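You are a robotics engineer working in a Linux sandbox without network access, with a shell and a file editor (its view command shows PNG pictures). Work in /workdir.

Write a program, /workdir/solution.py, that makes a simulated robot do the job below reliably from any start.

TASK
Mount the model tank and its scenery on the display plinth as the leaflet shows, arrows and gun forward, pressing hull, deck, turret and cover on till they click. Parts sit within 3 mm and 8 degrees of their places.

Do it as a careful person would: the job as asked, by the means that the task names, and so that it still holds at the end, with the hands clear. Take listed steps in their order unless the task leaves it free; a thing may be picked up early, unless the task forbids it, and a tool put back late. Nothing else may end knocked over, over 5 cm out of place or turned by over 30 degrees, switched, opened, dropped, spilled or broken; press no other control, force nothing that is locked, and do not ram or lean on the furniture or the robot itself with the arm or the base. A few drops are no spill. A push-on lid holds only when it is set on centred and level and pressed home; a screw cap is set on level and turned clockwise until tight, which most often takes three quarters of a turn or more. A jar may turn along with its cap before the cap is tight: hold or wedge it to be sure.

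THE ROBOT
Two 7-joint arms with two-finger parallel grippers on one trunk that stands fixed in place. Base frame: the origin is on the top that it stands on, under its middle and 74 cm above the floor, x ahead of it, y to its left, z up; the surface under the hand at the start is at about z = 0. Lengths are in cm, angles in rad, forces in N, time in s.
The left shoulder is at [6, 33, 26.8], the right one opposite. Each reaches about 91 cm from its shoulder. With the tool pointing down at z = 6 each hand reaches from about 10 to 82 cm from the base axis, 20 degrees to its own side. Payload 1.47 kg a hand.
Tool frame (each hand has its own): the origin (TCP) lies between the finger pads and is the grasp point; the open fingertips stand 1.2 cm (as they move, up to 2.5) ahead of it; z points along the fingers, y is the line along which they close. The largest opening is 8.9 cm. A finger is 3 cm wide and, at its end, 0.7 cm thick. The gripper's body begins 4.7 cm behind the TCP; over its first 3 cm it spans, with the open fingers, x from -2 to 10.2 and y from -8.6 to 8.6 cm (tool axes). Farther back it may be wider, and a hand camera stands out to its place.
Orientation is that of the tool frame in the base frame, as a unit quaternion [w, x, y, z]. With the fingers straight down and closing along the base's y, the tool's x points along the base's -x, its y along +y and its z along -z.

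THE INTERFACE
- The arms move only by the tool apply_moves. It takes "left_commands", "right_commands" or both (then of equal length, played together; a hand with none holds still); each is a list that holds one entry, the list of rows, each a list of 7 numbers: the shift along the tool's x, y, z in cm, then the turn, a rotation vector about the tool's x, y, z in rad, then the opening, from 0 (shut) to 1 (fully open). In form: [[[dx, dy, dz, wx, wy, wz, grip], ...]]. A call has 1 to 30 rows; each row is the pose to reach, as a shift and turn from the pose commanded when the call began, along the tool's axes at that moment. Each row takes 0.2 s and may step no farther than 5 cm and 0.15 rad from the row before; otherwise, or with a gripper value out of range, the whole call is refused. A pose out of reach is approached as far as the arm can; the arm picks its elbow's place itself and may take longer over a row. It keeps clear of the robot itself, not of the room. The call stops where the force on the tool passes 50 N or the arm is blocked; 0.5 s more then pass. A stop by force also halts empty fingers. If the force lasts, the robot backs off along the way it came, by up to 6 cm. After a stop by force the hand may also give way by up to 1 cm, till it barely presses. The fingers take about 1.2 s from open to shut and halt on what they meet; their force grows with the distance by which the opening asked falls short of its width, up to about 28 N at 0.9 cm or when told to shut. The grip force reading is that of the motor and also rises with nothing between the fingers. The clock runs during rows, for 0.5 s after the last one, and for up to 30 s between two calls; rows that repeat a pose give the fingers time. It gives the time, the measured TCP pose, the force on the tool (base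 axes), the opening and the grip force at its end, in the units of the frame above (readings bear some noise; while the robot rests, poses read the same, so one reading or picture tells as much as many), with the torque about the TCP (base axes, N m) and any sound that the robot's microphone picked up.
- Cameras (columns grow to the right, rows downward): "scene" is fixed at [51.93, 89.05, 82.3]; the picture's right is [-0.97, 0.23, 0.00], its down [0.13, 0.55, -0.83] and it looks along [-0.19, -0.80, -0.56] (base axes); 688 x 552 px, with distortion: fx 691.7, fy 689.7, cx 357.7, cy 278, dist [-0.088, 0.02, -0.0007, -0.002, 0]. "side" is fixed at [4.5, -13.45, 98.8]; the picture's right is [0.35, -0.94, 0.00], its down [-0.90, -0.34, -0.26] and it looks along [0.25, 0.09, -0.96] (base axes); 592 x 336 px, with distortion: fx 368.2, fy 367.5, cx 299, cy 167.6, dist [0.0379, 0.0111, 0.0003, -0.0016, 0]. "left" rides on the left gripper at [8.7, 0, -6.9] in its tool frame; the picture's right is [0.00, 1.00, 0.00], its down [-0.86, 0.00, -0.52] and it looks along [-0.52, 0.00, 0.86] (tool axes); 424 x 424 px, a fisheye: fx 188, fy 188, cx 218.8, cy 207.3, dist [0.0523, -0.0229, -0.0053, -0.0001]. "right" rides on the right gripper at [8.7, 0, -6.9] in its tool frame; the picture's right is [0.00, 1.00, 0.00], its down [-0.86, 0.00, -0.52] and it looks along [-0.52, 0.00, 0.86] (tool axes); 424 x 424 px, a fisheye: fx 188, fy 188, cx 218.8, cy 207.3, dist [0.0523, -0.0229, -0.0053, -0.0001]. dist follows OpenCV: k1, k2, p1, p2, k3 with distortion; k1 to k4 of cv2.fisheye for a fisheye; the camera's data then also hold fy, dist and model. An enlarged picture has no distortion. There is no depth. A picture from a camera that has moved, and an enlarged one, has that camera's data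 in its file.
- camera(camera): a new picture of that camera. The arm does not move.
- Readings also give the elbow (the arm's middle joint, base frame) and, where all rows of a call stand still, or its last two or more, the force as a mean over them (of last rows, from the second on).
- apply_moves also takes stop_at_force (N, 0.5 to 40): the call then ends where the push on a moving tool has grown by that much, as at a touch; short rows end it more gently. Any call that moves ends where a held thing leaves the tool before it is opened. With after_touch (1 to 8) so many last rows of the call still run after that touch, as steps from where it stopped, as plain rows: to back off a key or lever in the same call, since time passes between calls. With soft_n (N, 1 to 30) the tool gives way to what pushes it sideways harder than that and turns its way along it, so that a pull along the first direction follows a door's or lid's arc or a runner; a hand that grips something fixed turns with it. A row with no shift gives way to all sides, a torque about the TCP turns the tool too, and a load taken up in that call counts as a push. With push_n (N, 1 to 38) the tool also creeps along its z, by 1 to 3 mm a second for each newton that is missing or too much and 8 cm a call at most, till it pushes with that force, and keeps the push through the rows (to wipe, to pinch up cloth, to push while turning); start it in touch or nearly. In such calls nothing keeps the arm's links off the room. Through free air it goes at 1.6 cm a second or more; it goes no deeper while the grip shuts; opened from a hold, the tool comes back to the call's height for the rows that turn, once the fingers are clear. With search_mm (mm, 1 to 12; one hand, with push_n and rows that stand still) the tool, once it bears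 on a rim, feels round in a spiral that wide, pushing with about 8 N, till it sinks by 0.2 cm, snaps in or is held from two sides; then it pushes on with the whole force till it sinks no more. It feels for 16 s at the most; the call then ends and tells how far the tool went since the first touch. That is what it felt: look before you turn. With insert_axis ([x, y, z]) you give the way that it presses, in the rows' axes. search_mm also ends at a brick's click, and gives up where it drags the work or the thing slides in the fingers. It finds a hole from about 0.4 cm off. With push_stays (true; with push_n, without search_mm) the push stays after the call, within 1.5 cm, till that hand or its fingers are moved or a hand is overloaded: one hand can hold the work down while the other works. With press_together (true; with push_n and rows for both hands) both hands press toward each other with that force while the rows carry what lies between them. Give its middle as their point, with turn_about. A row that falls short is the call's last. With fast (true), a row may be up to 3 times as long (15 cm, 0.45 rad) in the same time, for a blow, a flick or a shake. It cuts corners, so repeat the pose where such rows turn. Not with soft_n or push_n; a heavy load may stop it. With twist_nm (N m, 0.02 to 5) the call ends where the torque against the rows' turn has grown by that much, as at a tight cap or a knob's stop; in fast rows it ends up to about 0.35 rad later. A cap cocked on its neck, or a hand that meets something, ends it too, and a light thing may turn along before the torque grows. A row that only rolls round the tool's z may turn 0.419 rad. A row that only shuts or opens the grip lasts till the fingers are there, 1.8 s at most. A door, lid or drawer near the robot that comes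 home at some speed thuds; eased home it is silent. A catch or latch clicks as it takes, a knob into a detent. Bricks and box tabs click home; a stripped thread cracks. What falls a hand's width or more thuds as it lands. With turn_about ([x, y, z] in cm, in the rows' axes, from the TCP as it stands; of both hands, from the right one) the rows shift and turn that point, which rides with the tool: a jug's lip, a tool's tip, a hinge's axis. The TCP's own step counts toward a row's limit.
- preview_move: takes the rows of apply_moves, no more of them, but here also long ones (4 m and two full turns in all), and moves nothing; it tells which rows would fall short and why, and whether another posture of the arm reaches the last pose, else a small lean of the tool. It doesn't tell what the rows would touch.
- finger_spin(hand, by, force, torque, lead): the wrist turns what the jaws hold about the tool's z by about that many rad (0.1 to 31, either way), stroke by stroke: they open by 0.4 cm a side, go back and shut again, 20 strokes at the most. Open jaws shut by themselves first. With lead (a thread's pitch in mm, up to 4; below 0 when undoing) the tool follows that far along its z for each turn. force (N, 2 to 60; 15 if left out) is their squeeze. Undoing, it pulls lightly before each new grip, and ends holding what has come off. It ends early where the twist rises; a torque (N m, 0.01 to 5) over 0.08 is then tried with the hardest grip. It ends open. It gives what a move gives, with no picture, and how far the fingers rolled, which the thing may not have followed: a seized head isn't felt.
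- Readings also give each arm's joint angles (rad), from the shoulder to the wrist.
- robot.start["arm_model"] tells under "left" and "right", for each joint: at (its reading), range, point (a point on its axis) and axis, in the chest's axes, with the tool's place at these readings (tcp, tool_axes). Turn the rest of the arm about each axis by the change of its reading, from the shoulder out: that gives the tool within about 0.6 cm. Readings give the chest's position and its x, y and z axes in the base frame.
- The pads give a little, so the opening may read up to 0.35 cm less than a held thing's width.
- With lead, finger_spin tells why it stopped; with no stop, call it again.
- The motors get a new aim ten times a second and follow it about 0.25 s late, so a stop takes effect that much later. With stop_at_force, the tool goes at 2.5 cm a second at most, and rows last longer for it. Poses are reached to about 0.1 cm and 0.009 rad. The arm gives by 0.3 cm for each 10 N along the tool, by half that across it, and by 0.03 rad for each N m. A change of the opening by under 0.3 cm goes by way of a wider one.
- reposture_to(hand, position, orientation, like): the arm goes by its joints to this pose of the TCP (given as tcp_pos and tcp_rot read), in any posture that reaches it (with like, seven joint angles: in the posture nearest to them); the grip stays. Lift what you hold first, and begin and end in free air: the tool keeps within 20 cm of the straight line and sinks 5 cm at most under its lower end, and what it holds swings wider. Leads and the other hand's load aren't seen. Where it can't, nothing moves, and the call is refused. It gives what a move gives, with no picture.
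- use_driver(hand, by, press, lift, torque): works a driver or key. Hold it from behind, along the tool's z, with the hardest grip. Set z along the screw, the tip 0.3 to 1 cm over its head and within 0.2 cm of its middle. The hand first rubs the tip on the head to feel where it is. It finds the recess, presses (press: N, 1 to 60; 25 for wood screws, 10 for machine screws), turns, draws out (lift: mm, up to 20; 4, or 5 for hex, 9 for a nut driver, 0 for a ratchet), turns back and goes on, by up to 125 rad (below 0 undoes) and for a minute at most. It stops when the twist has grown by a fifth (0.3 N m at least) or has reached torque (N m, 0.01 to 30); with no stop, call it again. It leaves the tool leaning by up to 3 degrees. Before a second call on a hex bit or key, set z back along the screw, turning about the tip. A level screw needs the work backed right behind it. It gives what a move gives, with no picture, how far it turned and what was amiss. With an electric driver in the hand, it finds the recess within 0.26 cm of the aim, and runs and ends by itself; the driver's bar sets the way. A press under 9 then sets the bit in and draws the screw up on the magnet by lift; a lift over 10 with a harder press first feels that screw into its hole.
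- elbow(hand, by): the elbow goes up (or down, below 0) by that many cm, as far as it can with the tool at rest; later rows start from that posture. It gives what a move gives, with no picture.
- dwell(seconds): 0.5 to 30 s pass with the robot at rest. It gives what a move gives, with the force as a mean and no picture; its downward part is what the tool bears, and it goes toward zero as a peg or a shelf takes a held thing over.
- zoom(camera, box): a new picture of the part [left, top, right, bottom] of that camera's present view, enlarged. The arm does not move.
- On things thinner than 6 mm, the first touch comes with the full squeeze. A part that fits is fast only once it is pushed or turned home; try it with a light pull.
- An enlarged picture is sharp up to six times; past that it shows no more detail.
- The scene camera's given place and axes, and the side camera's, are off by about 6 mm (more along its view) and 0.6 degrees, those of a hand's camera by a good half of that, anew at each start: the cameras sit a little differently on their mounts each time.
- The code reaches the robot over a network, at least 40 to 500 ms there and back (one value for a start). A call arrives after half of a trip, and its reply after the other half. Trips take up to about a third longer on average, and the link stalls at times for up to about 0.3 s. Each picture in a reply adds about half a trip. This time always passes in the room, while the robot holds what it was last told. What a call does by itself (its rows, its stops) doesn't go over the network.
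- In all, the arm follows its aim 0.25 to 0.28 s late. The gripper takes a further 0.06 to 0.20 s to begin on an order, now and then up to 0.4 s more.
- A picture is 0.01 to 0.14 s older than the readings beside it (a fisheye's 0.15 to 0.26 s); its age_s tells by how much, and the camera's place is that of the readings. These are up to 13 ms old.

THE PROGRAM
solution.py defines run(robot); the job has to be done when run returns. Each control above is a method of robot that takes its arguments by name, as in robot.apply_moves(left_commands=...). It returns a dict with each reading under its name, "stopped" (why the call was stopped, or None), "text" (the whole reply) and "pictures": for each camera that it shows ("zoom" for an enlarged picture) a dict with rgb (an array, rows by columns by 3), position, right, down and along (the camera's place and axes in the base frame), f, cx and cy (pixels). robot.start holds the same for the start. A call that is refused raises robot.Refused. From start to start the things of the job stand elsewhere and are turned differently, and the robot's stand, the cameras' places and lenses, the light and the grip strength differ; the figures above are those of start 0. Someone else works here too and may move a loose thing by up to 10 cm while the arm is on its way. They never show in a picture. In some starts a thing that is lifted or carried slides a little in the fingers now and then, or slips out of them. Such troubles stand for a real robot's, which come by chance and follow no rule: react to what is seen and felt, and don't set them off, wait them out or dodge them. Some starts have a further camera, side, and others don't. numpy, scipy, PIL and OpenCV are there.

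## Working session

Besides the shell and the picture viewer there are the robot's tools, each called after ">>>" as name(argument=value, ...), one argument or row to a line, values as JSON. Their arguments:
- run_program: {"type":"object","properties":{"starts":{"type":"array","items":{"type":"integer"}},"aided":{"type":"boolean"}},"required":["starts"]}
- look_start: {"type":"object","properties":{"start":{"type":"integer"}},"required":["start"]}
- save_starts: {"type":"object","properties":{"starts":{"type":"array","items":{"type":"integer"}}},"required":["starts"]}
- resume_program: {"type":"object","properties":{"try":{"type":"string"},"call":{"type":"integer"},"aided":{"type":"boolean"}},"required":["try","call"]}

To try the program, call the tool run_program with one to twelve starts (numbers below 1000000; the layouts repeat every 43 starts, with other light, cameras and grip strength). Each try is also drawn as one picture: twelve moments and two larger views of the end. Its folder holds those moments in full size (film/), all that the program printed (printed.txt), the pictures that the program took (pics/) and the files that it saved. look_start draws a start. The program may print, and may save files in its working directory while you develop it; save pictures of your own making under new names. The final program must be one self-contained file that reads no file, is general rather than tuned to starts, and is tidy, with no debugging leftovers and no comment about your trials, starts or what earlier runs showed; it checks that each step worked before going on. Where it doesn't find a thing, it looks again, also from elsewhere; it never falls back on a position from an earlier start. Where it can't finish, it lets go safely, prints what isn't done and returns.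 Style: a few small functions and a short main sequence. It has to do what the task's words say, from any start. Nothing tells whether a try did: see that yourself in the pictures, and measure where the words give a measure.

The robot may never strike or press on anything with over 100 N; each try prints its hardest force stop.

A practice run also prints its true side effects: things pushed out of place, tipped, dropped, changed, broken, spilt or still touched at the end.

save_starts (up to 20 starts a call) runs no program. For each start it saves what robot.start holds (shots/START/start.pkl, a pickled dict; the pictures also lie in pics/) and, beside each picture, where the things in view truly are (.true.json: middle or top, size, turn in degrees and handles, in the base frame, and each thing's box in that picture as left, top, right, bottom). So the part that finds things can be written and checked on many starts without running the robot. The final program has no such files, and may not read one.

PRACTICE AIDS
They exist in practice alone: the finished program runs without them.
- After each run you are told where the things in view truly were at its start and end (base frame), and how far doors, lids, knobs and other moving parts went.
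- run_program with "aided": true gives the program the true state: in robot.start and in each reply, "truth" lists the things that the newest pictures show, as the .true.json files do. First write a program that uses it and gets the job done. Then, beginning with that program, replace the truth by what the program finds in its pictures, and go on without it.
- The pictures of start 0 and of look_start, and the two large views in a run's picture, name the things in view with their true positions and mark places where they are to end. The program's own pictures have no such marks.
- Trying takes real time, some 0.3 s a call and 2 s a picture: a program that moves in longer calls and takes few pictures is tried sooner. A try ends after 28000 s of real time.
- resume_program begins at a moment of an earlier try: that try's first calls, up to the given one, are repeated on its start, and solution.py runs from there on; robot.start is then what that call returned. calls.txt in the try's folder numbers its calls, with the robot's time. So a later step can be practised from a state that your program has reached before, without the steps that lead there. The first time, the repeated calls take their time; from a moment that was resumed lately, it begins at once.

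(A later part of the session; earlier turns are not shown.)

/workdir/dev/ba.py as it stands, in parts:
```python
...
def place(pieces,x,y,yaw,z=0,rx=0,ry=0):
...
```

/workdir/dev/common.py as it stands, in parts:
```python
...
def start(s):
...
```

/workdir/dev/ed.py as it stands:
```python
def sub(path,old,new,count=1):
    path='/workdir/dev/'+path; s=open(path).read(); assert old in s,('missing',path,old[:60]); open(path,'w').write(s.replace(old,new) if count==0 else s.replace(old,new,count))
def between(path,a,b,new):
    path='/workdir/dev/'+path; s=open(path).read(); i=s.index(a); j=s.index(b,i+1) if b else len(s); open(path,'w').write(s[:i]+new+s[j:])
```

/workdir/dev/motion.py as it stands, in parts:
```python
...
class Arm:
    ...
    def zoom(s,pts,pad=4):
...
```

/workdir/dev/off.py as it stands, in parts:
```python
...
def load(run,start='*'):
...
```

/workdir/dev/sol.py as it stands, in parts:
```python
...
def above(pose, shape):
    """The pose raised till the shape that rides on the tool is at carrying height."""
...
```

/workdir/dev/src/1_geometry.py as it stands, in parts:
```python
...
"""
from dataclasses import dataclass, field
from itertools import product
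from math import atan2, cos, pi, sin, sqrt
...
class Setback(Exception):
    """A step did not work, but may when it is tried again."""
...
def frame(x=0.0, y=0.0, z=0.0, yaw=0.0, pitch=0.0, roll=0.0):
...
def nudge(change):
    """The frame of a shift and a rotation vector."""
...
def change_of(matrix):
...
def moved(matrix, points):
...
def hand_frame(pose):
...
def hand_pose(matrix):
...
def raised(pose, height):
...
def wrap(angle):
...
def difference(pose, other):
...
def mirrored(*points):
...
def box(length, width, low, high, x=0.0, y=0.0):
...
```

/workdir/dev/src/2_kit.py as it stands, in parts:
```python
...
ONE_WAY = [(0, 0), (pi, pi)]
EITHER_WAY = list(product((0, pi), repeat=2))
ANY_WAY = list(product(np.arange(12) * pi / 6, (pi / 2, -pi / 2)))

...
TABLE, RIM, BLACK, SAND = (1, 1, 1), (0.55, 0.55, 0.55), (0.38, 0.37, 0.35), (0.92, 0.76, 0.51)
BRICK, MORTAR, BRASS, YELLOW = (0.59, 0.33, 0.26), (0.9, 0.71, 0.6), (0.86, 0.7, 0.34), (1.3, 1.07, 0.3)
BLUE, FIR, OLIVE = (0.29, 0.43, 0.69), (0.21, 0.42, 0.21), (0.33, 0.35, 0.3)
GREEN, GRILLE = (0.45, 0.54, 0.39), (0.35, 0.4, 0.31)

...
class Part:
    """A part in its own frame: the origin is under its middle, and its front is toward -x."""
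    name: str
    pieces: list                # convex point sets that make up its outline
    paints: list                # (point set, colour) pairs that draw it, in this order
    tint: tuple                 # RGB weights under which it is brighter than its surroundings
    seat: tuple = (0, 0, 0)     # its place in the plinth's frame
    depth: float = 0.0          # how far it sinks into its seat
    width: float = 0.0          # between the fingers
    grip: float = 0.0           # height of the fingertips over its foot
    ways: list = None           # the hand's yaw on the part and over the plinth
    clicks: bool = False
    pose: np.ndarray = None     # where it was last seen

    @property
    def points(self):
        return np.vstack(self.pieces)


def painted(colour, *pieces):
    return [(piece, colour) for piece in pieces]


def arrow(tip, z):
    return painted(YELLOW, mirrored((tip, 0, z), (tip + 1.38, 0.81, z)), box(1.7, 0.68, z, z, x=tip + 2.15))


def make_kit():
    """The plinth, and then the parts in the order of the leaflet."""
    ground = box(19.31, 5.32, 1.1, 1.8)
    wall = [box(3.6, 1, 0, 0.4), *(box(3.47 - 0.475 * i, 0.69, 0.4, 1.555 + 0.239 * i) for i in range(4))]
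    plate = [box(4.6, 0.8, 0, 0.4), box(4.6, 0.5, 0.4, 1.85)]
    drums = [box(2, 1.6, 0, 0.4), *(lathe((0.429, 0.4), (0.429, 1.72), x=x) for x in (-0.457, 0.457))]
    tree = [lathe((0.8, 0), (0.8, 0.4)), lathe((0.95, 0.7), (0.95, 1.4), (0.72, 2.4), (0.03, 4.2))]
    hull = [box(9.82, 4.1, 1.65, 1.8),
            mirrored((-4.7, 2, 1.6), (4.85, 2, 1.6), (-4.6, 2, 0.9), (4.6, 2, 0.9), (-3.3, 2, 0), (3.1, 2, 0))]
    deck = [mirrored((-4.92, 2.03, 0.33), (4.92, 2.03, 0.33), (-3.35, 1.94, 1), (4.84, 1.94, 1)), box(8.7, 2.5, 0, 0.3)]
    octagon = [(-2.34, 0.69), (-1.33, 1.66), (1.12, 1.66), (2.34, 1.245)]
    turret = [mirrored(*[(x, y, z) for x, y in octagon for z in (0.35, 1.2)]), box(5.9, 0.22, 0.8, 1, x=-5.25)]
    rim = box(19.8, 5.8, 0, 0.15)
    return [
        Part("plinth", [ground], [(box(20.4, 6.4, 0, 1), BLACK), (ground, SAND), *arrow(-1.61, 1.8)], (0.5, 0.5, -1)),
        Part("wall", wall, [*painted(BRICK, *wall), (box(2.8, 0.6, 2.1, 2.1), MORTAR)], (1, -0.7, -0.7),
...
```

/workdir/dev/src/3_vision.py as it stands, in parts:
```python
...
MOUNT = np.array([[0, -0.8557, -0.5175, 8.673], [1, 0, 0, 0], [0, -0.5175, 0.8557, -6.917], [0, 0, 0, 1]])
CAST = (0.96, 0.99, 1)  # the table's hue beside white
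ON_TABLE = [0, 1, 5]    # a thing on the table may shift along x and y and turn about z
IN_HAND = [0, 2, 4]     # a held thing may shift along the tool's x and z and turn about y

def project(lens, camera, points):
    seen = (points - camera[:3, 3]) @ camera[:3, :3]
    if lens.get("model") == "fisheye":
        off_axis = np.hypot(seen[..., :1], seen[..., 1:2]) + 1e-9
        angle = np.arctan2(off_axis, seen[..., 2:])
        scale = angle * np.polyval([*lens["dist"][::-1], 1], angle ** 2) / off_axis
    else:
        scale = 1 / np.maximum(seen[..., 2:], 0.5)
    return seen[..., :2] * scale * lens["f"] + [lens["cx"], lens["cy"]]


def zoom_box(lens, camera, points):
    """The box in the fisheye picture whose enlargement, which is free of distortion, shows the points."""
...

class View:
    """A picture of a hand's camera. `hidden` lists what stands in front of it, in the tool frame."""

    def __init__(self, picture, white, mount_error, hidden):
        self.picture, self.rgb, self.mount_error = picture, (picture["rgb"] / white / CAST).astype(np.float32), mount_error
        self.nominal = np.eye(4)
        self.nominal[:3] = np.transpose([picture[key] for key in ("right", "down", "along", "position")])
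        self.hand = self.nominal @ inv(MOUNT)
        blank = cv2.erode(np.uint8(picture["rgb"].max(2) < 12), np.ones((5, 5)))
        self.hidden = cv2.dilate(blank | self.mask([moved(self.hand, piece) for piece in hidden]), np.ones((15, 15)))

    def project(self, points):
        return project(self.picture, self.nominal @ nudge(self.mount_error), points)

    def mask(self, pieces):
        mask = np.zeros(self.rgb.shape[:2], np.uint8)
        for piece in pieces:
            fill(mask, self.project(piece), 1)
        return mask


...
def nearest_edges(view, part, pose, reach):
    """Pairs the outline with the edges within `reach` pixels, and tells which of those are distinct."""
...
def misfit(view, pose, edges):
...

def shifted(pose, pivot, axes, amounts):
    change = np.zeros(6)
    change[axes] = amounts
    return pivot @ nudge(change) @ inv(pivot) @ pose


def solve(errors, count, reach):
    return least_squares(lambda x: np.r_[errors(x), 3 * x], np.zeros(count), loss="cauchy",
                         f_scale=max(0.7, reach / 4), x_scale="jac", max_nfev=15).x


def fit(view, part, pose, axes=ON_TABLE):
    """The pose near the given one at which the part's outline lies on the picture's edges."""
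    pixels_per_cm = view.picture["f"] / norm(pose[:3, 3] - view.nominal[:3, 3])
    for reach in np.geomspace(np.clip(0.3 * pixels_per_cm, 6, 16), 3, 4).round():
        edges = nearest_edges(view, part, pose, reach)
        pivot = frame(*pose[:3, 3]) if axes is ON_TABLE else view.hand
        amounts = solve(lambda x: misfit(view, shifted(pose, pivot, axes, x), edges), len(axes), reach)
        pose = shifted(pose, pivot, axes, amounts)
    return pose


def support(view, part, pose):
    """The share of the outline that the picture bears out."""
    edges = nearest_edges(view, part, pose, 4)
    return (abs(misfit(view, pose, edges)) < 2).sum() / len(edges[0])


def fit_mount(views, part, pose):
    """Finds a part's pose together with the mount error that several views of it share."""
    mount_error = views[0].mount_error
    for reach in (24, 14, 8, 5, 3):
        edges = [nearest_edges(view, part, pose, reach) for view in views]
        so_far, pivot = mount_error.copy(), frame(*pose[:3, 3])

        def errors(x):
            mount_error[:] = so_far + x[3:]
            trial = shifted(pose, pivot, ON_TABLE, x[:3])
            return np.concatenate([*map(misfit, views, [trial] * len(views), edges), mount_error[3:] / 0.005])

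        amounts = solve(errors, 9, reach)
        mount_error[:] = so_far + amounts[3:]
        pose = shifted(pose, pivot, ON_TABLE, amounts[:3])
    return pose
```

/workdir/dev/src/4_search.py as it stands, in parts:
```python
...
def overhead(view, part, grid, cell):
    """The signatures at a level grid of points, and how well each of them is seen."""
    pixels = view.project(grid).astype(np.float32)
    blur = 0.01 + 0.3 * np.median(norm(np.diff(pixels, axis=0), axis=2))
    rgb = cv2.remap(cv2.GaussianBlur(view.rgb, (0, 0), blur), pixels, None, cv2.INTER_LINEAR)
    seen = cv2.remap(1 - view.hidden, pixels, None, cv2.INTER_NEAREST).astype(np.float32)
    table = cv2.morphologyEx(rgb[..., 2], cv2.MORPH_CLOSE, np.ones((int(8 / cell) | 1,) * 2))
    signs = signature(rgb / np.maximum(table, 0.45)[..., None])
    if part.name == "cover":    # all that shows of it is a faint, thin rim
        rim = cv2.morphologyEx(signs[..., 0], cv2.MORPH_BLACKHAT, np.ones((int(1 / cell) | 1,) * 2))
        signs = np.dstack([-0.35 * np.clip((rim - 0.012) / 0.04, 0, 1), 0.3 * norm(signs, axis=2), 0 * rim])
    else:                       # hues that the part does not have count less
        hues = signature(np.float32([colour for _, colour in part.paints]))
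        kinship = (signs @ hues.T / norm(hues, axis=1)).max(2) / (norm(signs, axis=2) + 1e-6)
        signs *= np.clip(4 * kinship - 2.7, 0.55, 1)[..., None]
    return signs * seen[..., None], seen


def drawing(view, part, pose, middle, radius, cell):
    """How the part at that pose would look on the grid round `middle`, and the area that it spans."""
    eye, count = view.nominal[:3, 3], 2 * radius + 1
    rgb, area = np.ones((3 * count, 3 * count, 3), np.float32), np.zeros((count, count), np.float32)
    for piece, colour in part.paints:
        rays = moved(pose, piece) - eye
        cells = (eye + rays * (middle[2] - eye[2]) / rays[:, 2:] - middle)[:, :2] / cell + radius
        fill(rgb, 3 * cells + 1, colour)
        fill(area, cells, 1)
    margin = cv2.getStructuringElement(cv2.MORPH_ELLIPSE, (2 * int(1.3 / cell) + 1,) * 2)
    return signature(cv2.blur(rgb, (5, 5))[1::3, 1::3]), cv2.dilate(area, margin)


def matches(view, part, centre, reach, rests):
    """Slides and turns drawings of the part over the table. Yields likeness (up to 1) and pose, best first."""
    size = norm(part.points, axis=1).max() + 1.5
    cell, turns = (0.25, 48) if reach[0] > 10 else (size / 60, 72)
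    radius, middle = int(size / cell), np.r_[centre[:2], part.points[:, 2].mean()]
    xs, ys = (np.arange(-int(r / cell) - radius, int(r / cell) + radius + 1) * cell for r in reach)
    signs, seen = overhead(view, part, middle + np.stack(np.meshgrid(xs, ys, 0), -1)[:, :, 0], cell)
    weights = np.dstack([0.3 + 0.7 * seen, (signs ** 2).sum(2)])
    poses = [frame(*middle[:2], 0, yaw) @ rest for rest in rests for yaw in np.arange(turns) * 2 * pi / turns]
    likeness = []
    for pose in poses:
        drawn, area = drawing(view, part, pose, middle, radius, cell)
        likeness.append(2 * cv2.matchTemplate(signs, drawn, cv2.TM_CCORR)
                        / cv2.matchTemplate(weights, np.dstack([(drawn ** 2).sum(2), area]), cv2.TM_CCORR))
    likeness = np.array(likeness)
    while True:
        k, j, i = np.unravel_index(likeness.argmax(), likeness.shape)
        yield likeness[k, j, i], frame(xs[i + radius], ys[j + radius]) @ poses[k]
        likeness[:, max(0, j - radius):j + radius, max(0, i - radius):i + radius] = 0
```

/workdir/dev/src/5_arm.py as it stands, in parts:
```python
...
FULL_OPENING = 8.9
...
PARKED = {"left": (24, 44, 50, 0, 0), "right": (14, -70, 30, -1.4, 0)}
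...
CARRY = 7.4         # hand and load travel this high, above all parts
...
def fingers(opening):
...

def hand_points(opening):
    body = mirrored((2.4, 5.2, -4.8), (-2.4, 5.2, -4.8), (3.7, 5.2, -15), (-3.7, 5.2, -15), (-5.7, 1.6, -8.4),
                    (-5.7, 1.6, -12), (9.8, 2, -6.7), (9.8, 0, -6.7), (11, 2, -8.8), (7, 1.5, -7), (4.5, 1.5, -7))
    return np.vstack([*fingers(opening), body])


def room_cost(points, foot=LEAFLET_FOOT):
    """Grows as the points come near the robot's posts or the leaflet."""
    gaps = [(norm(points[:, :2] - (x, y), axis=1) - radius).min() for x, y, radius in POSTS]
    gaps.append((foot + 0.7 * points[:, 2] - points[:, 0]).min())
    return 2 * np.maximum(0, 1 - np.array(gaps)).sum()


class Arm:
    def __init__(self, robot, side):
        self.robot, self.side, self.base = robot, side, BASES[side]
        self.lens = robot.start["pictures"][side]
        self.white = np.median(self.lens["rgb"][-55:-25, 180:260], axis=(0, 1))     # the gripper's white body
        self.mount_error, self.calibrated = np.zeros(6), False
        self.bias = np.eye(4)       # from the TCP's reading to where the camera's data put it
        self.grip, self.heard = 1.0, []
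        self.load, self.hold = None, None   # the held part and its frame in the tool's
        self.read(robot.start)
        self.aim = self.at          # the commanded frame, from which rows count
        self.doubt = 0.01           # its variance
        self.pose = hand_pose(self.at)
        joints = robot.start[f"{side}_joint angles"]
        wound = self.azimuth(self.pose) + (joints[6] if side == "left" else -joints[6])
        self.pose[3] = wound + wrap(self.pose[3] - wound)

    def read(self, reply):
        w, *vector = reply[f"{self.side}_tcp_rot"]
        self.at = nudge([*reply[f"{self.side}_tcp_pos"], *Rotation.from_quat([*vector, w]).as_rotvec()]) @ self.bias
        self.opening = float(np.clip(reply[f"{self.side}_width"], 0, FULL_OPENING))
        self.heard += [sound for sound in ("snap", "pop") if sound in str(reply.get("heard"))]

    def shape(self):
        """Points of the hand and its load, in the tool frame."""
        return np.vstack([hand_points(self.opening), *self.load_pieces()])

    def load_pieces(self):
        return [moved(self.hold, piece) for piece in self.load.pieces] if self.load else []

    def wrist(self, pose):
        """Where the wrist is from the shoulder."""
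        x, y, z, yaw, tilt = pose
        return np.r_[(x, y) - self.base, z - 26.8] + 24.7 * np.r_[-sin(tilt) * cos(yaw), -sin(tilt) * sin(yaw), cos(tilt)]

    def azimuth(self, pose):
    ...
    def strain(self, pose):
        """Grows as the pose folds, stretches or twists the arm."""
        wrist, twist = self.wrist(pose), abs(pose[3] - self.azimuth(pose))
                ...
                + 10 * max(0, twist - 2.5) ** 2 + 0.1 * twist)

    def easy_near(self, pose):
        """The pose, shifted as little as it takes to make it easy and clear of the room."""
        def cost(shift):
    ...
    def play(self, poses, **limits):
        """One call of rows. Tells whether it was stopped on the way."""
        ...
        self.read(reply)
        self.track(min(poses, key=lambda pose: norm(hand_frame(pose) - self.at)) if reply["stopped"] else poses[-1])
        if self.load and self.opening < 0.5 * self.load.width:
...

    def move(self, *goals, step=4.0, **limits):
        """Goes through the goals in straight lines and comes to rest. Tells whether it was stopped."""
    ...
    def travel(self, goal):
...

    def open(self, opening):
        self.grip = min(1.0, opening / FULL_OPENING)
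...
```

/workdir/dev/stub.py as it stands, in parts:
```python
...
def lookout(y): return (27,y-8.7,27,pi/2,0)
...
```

View /workdir/dev/t.png

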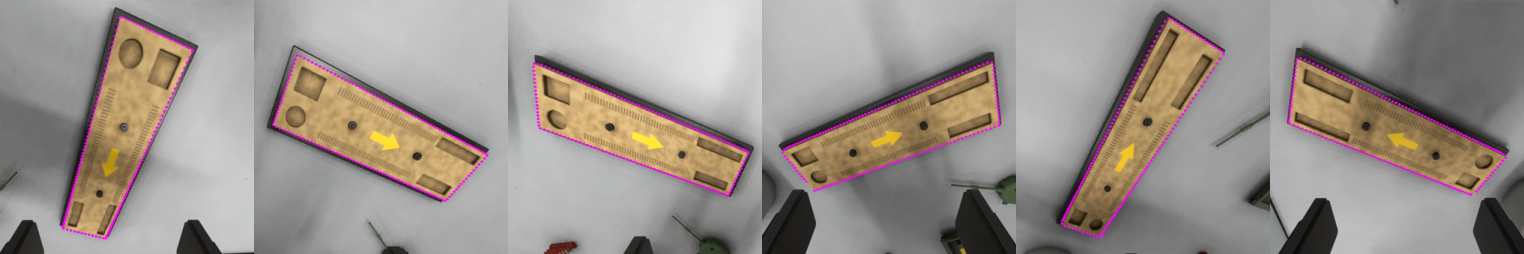

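```bash
cd /workdir/dev; grep -h "WIG" ../runs/028_start{6,9}/log.txt | awk '{for(i=1;i<=NF;i++) if($i=="h0") printf "%s:%s ",$(i-1),$(i+1)}'; echo
python3 - <<'E'
from ed import *
# ---- kit
between('src/2_kit.py','    seat: tuple','def painted','''    seat: tuple = (0, 0, 0)     # its place in the plinth's frame
    depth: float = 0.0          # how far it sinks into its seat
    width: float = 0.0          # between the fingers
    grip: float = 0.0           # height of the fingertips over its foot
    ways: list = None           # the hand's yaw on the part and over the plinth
    clicks: bool = False
    clear: bool = False
    falls: tuple = ()           # pitch and roll, in degrees, at which it can lie on its side
    par: float = 0.87           # the likeness at which a find is sure
    pose: np.ndarray = None     # where it was last seen
    likeness: float = 0.0       # how well it matched there
    lost: bool = True           # it has to be looked for
    upset: bool = False         # it may have fallen over

    @property
    def solids(self):
        return [box(19.8, 5.8, 0, 5.8)] if self.clear else self.pieces

    @property
    def points(self):
        return np.vstack(self.solids)

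    def rests(self):
        """The frames in which it may lie on a level surface."""
        turns = [frame(0, 0, 0, 0, *np.radians(fall)) for fall in self.falls * self.upset]
        return [np.eye(4), *(frame(*-turn[:2, 2], -moved(turn, self.points)[:, 2].min()) @ turn for turn in turns)]


''')
between('src/2_kit.py','    return [\n        Part("plinth"',None,'''    return [
        Part("plinth", [ground], [(box(20.4, 6.4, 0, 1), BLACK), (ground, SAND), *arrow(-1.61, 1.8)], (0.5, 0.5, -1)),
        Part("wall", wall, [*painted(BRICK, *wall), (box(2.8, 0.6, 2.1, 2.1), MORTAR)], (1, -0.7, -0.7),
             (-7.2, 1.7, 1.3), 0.5, 0.71, 0.75, EITHER_WAY, falls=((0, 95),), par=0.82),
        Part("name plate", plate, [*painted(BRASS, *plate), (box(3.8, 0, 0.85, 1.4), LETTERING)], (0.5, 0.5, -1.2),
             (-6.9, -1.8, 1.3), 0.5, 0.53, 0.75, EITHER_WAY, falls=((0, 96),), par=0.82),
        Part("drums", drums, painted(BLUE, *drums), (-1, -0.3, 1),
             (7.99, -1.33, 1.3), 0.5, 0.83, 0.75, EITHER_WAY, falls=((0, 106), (95, 0)), par=0.9),
        Part("tree", tree, list(zip(tree, (SAND, FIR))), (-0.4, 0.2, -0.6),
             (8.1, 1.3, 1.3), 0.5, 2.0, 0.7, ANY_WAY, falls=((0, 99),)),
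        Part("hull", hull, painted(OLIVE, *hull) + arrow(-2.77, 0.63), (-0.4, 0, -0.4),
             (0.85, 0, 1.8), 0.25, 4.09, 0.6, ONE_WAY, clicks=True),
        Part("deck", deck, [*painted(GREEN, *deck), (box(2.4, 3, 1, 1, x=3.2), GRILLE)], (-0.5, 1, -0.8),
             (0.85, 0, 3.27), 0.3, 3.96, 0.48, ONE_WAY, clicks=True),
        Part("turret", turret, painted(GREEN, *turret), (-0.5, 1, -0.8),
             (0.63, 0, 3.9), 0.37, 3.43, 0.48, ONE_WAY, clicks=True),
        Part("cover", [rim], [(box(20.1, 6.1, 0, 0), RIM), (box(19, 5, 0, 0), TABLE)], (-0.3, -0.3, -0.3),
             (0, 0, 1), 0.8, 5.82, 3.0, EITHER_WAY, clicks=True, clear=True, par=0.58),
    ]


''')
sub('src/2_kit.py','GREEN, GRILLE = (0.45, 0.54, 0.39), (0.35, 0.4, 0.31)','GREEN, GRILLE, LETTERING = (0.45, 0.54, 0.39), (0.35, 0.4, 0.31), (0.6, 0.5, 0.28)')
sub('src/2_kit.py','np.arange(12) * pi / 6','np.arange(8) * pi / 4')
sub('src/1_geometry.py','from dataclasses import dataclass, field\nfrom itertools import product','from dataclasses import dataclass\nfrom itertools import combinations_with_replacement, islice, product')
# ---- vision
between('src/3_vision.py','ON_TABLE =','\n\ndef project','')
between('src/3_vision.py','class View:','    def project(self','''class View:
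    """A picture of a hand's camera, with a mask of what is hidden in it."""

    def __init__(self, picture, white, mount_error):
        self.picture, self.mount_error = picture, mount_error
        self.rgb = (picture["rgb"] / white / CAST).astype(np.float32)
        self.nominal = np.eye(4)
        self.nominal[:3] = np.transpose([picture[key] for key in ("right", "down", "along", "position")])
        self.eye, self.hand = self.nominal[:3, 3], self.nominal @ inv(MOUNT)
        self.hidden = np.zeros(self.rgb.shape[:2], np.uint8)
        if picture.get("model") == "fisheye":
            self.hidden = cv2.dilate(cv2.erode(np.uint8(picture["rgb"].max(2) < 12), np.ones((5, 5))), np.ones((15, 15)))

    def hide(self, pieces):
        self.hidden |= cv2.dilate(self.mask(pieces), np.ones((15, 15)))

''')
between('src/3_vision.py','def shifted(','def solve','''def shifted(pose, x, y, yaw):
    """The pose slid over the table and turned on the spot."""
    return frame(*(pose[:3, 3] + (x, y, 0)), yaw) @ frame(*-pose[:3, 3]) @ pose


''')
between('src/3_vision.py','def fit(view','def support','''def fit(view, part, pose):
    """The pose near the given one at which the part's outline lies on the picture's edges."""
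    pixels_per_cm = view.picture["f"] / norm(pose[:3, 3] - view.eye)
    for reach in np.geomspace(np.clip(0.3 * pixels_per_cm, 6, 16), 3, 4).round():
        edges = nearest_edges(view, part, pose, reach)
        pose = shifted(pose, *solve(lambda x: misfit(view, shifted(pose, *x), edges), 3, reach))
    return pose


''')
sub('src/3_vision.py','so_far, pivot = mount_error.copy(), frame(*pose[:3, 3])','so_far = mount_error.copy()')
sub('src/3_vision.py','shifted(pose, pivot, ON_TABLE, x[:3])','shifted(pose, *x[:3])')
sub('src/3_vision.py','shifted(pose, pivot, ON_TABLE, amounts[:3])','shifted(pose, *amounts[:3])')
# ---- search
sub('src/4_search.py','''    if part.name == "cover":    # all''','''    if part.clear:  # all''')
sub('src/4_search.py','''    else:                       # hues''','''    else:           # hues''')
sub('src/4_search.py','''    eye, count = view.nominal[:3, 3], 2 * radius + 1''','''    eye, count = view.eye, 2 * radius + 1''')
between('src/4_search.py','def matches(',None,'''def matches(views, part, poses, reach):
    """Slides drawings of the part at these poses over the table. Yields likeness (up to 1) and pose, best first."""
    middle = np.r_[poses[0][:2, 3], moved(poses[0], part.pieces[-1])[:, 2].mean()]
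    size = norm(np.vstack(part.pieces), axis=1).max() + 2
    cell = 0.25 if reach[0] > 10 else size / 60
    radius = int(size / cell)
    xs, ys = (np.arange(-int(r / cell) - radius, int(r / cell) + radius + 1) * cell for r in reach)
    likeness = np.zeros((len(poses), len(ys) - 2 * radius, len(xs) - 2 * radius), np.float32)
    for view in views:
        signs, seen = overhead(view, part, middle + np.stack(np.meshgrid(xs, ys, 0), -1)[:, :, 0], cell)
        weights = np.dstack([0.3 + 0.7 * seen, (signs ** 2).sum(2)])
        for k, pose in enumerate(poses):
            drawn, area = drawing(view, part, pose, middle, radius, cell)
            likeness[k] += (2 * cv2.matchTemplate(signs, drawn, cv2.TM_CCORR)
                            / cv2.matchTemplate(weights, np.dstack([(drawn ** 2).sum(2), area]), cv2.TM_CCORR))
    while True:
        k, j, i = np.unravel_index(likeness.argmax(), likeness.shape)
        yield likeness[k, j, i] / len(views), shifted(poses[k], xs[i + radius], ys[j + radius], 0)
        likeness[:, max(0, j - radius):j + radius, max(0, i - radius):i + radius] = 0


def all_ways(part, place, levels=(0,), turns=72):
    """The poses in which the part may lie at that place."""
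    return [frame(*place, level, turn * 2 * pi / turns) @ rest
            for level in levels for rest in part.rests() for turn in range(turns)]


def sweep(view, part):
    """The likeliest places of the part in the strip of the table under a lookout."""
    return matches([view], part, all_ways(part, (28, view.eye[1] - 3), turns=48), (32, 17))


''')
# ---- arm
between('src/5_arm.py','def hand_points(','def room_cost','''def hand_points(opening):
    profile = [(3.7, -15), (3, -9), (2.4, -4.8), (0, -4.8), (-2.4, -4.8), (-2.7, -7), (-3, -10), (-3.7, -15), (-4.5, -22)]
    body = [(x, y, z) for x, z in profile for y in (0, 2.6, 5.2)]
    plug = [(-5.7, 1.6, -8.4), (-5.7, 0, -8.4), (-5.7, 1.6, -12)]
    camera = [(9.8, 2, -6.7), (9.8, 0, -6.7), (11, 2, -8.8), (7, 1.5, -7), (4.5, 1.5, -7)]
    return np.vstack([*fingers(opening), mirrored(*body, *plug, *camera)])


''')
between('src/5_arm.py','        self.grip, self.heard','        self.read(robot.start)','''        self.grip, self.clicks = 1.0, 0     # clicks counts the catches that took, less those that gave way
        self.load, self.hold = None, None   # the held part and its frame in the tool's
''')
sub('src/5_arm.py','''        self.heard += [sound for sound in ("snap", "pop") if sound in str(reply.get("heard"))]
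''','''        self.clicks += str(reply.get("heard")).count("snap") - str(reply.get("heard")).count("pop")
''')
between('src/5_arm.py','        return np.vstack([hand_points(self.opening), *self.load','    def wrist','''        return np.vstack([hand_points(self.opening), *self.load_pieces()])

    def load_pieces(self):
        return [moved(self.hold, piece) for piece in self.load.solids] if self.load else []

''')
between('src/5_arm.py','        """Grows as the pose folds','    def easy_near','''        """Grows as the pose folds, stretches or twists the arm, or lays it against the mast."""
        wrist, twist = self.wrist(pose), abs(pose[3] - self.azimuth(pose))
        mast = norm(self.base + wrist[:2] * np.clip(-self.base @ wrist[:2] / (wrist[:2] @ wrist[:2]), 0, 1))
        excess = np.maximum(0, (21 - norm(wrist[:2]), norm(wrist) - 64, 6 * (twist - 2.5), 13 - mast))
        return 0.3 * excess @ excess + 0.1 * twist

''')
between('src/5_arm.py','        self.track(min(','    def move(','''        nearest = min(poses, key=lambda pose: norm(hand_frame(pose) - self.at))
        self.track(nearest if reply["stopped"] else poses[-1], "push_n" in limits)
        if self.load and self.opening < 0.5 * self.load.width:
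            part, self.load = self.load, None
            part.pose = frame(*self.pose[:2])
            raise Setback(f"the {part.name} slipped out of the fingers")
        if any("out of reach" in key for key in reply) and not reply["stopped"] and norm(self.pose - poses[-1]) > 0.3:
            raise Setback(f"the {self.side} arm fell short")
        return bool(reply["stopped"])

    def track(self, expected, crept=False):
        """Updates the commanded frame, weighing where it should be against where the hand has landed."""
        miss = difference(hand_pose(self.at), expected)
        astray = crept or norm(miss[:3]) > 0.3 or norm(miss[3:]) > 0.02
        self.doubt += astray + (0.003 * norm(expected - self.pose)) ** 2 + 0.012 ** 2
        trust = self.doubt / (self.doubt + 0.05 ** 2)
        self.doubt *= 1 - trust
        self.aim = hand_frame(expected) @ nudge(trust * change_of(inv(hand_frame(expected)) @ self.at))
        self.pose = expected + miss * astray

''')
between('src/5_arm.py','    def open(',None,'''    def rise(self):
        self.move(above(self.pose, self.shape()), step=1.5)

    def touch(self, goal, force=1.5):
        """Creeps toward the goal till the hand bears on something. Gives its height over the goal."""
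        self.move(raised(goal, -0.3), step=0.05, stop_at_force=force)
        return self.at[2, 3] - goal[2]

    def wiggle(self, centre, radii, force):
        """Pushes down lightly while it goes round the centre in a spiral."""
        spiral = [centre[:2] + radius * np.r_[cos(0.7 * i), sin(0.7 * i)] for i, radius in enumerate([*radii, 0, 0])]
        self.play([np.r_[place, self.pose[2], centre[3:]] for place in spiral],
                  push_n=force, insert_axis=(-self.aim[2, :3]).tolist())

    def park(self):
        """Goes out of the way; by its joints if it is stuck."""
        goal = np.array(PARKED[self.side], float)
        try:
            self.travel(goal)
        except Setback:
            *vector, w = Rotation.from_matrix(hand_frame(goal)[:3, :3]).as_quat().tolist()
            self.locate(self.robot.reposture_to(hand=self.side, position=goal[:3].tolist(), orientation=[w, *vector],
                                                like=list(self.robot.start[f"{self.side}_joint angles"])))

    def open(self, opening):
        self.grip = min(1.0, opening / FULL_OPENING)
        self.read(self.robot.apply_moves(**{f"{self.side}_commands": [[[0, 0, 0, 0, 0, 0, self.grip]]]}))

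    def release(self):
        self.load = None
        self.open(self.opening + 0.8)
        self.rise()

    def look(self, points=None):
        """A new picture, enlarged round the points if any are given."""
        if points is None:
            picture = self.robot.camera(camera=self.side)["pictures"][self.side]
        else:
            edges = zoom_box(self.lens, self.at @ MOUNT @ nudge(self.mount_error), points)
            picture = self.robot.zoom(camera=self.side, box=edges)["pictures"]["zoom"]
        view = View(picture, self.white, self.mount_error)
        opaque = fingers(self.opening) + ([] if self.load and self.load.clear else self.load_pieces())
        view.hide([moved(view.hand, piece) for piece in opaque])
        offset = nudge(change_of(inv(self.at) @ view.hand))
        self.bias, self.at, self.aim = self.bias @ offset, self.at @ offset, self.aim @ offset
        return view


''')
between('src/5_arm.py','        self.read(robot.start)','    def read(','''        self.locate(robot.start)

    def locate(self, reply):
        """Takes the hand's pose from the readings alone."""
        self.read(reply)
        self.aim = self.at          # the commanded frame, from which rows count
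        self.doubt = 0.01           # its variance
        self.pose = hand_pose(self.at)
        roll = reply[f"{self.side}_joint angles"][6]
        wound = self.azimuth(self.pose) + (roll if self.side == "left" else -roll)
        self.pose[3] = wound + wrap(self.pose[3] - wound)

''')
sub('src/5_arm.py','class Arm:','''def above(pose, shape, height=CARRY):
    """The pose raised till all of the shape that rides on the tool is at least that high."""
    return raised(pose, max(0, height - moved(hand_frame(pose), shape)[:, 2].min()))


class Arm:''')
E
grep -h "HEARD" ../runs/0*/log.txt | sed 's/.*HEARD//' | sort | uniq -c | sort -rn | head; grep -rhoi "heard[^\n]\{0,120\}" ../runs/01*/printed.txt ../runs/02[0-2]*/printed.txt | cut -c1-140| sort | uniq -c | sort -rn | head -12
```

```text
wall:0.47 wall:0.47 wall:0.51 wall:0.47 plate:0.53 plate:0.42 plate:0.53 plate:0.50 drums:0.47 drums:0.48 drums:0.49 tree:0.45 tree:0.53 tree:0.53 hull:0.19 deck:0.18 turret:0.40 turret:0.33 cover:0.80 wall:0.47 wall:0.43 wall:0.40 plate:0.53 plate:0.54 plate:0.52 plate:0.49 drums:0.51 drums:0.46 drums:0.40 tree:0.50 tree:0.45 tree:0.49 hull:0.21 deck:0.28 turret:0.37 cover:0.84 
      3  snap 
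```

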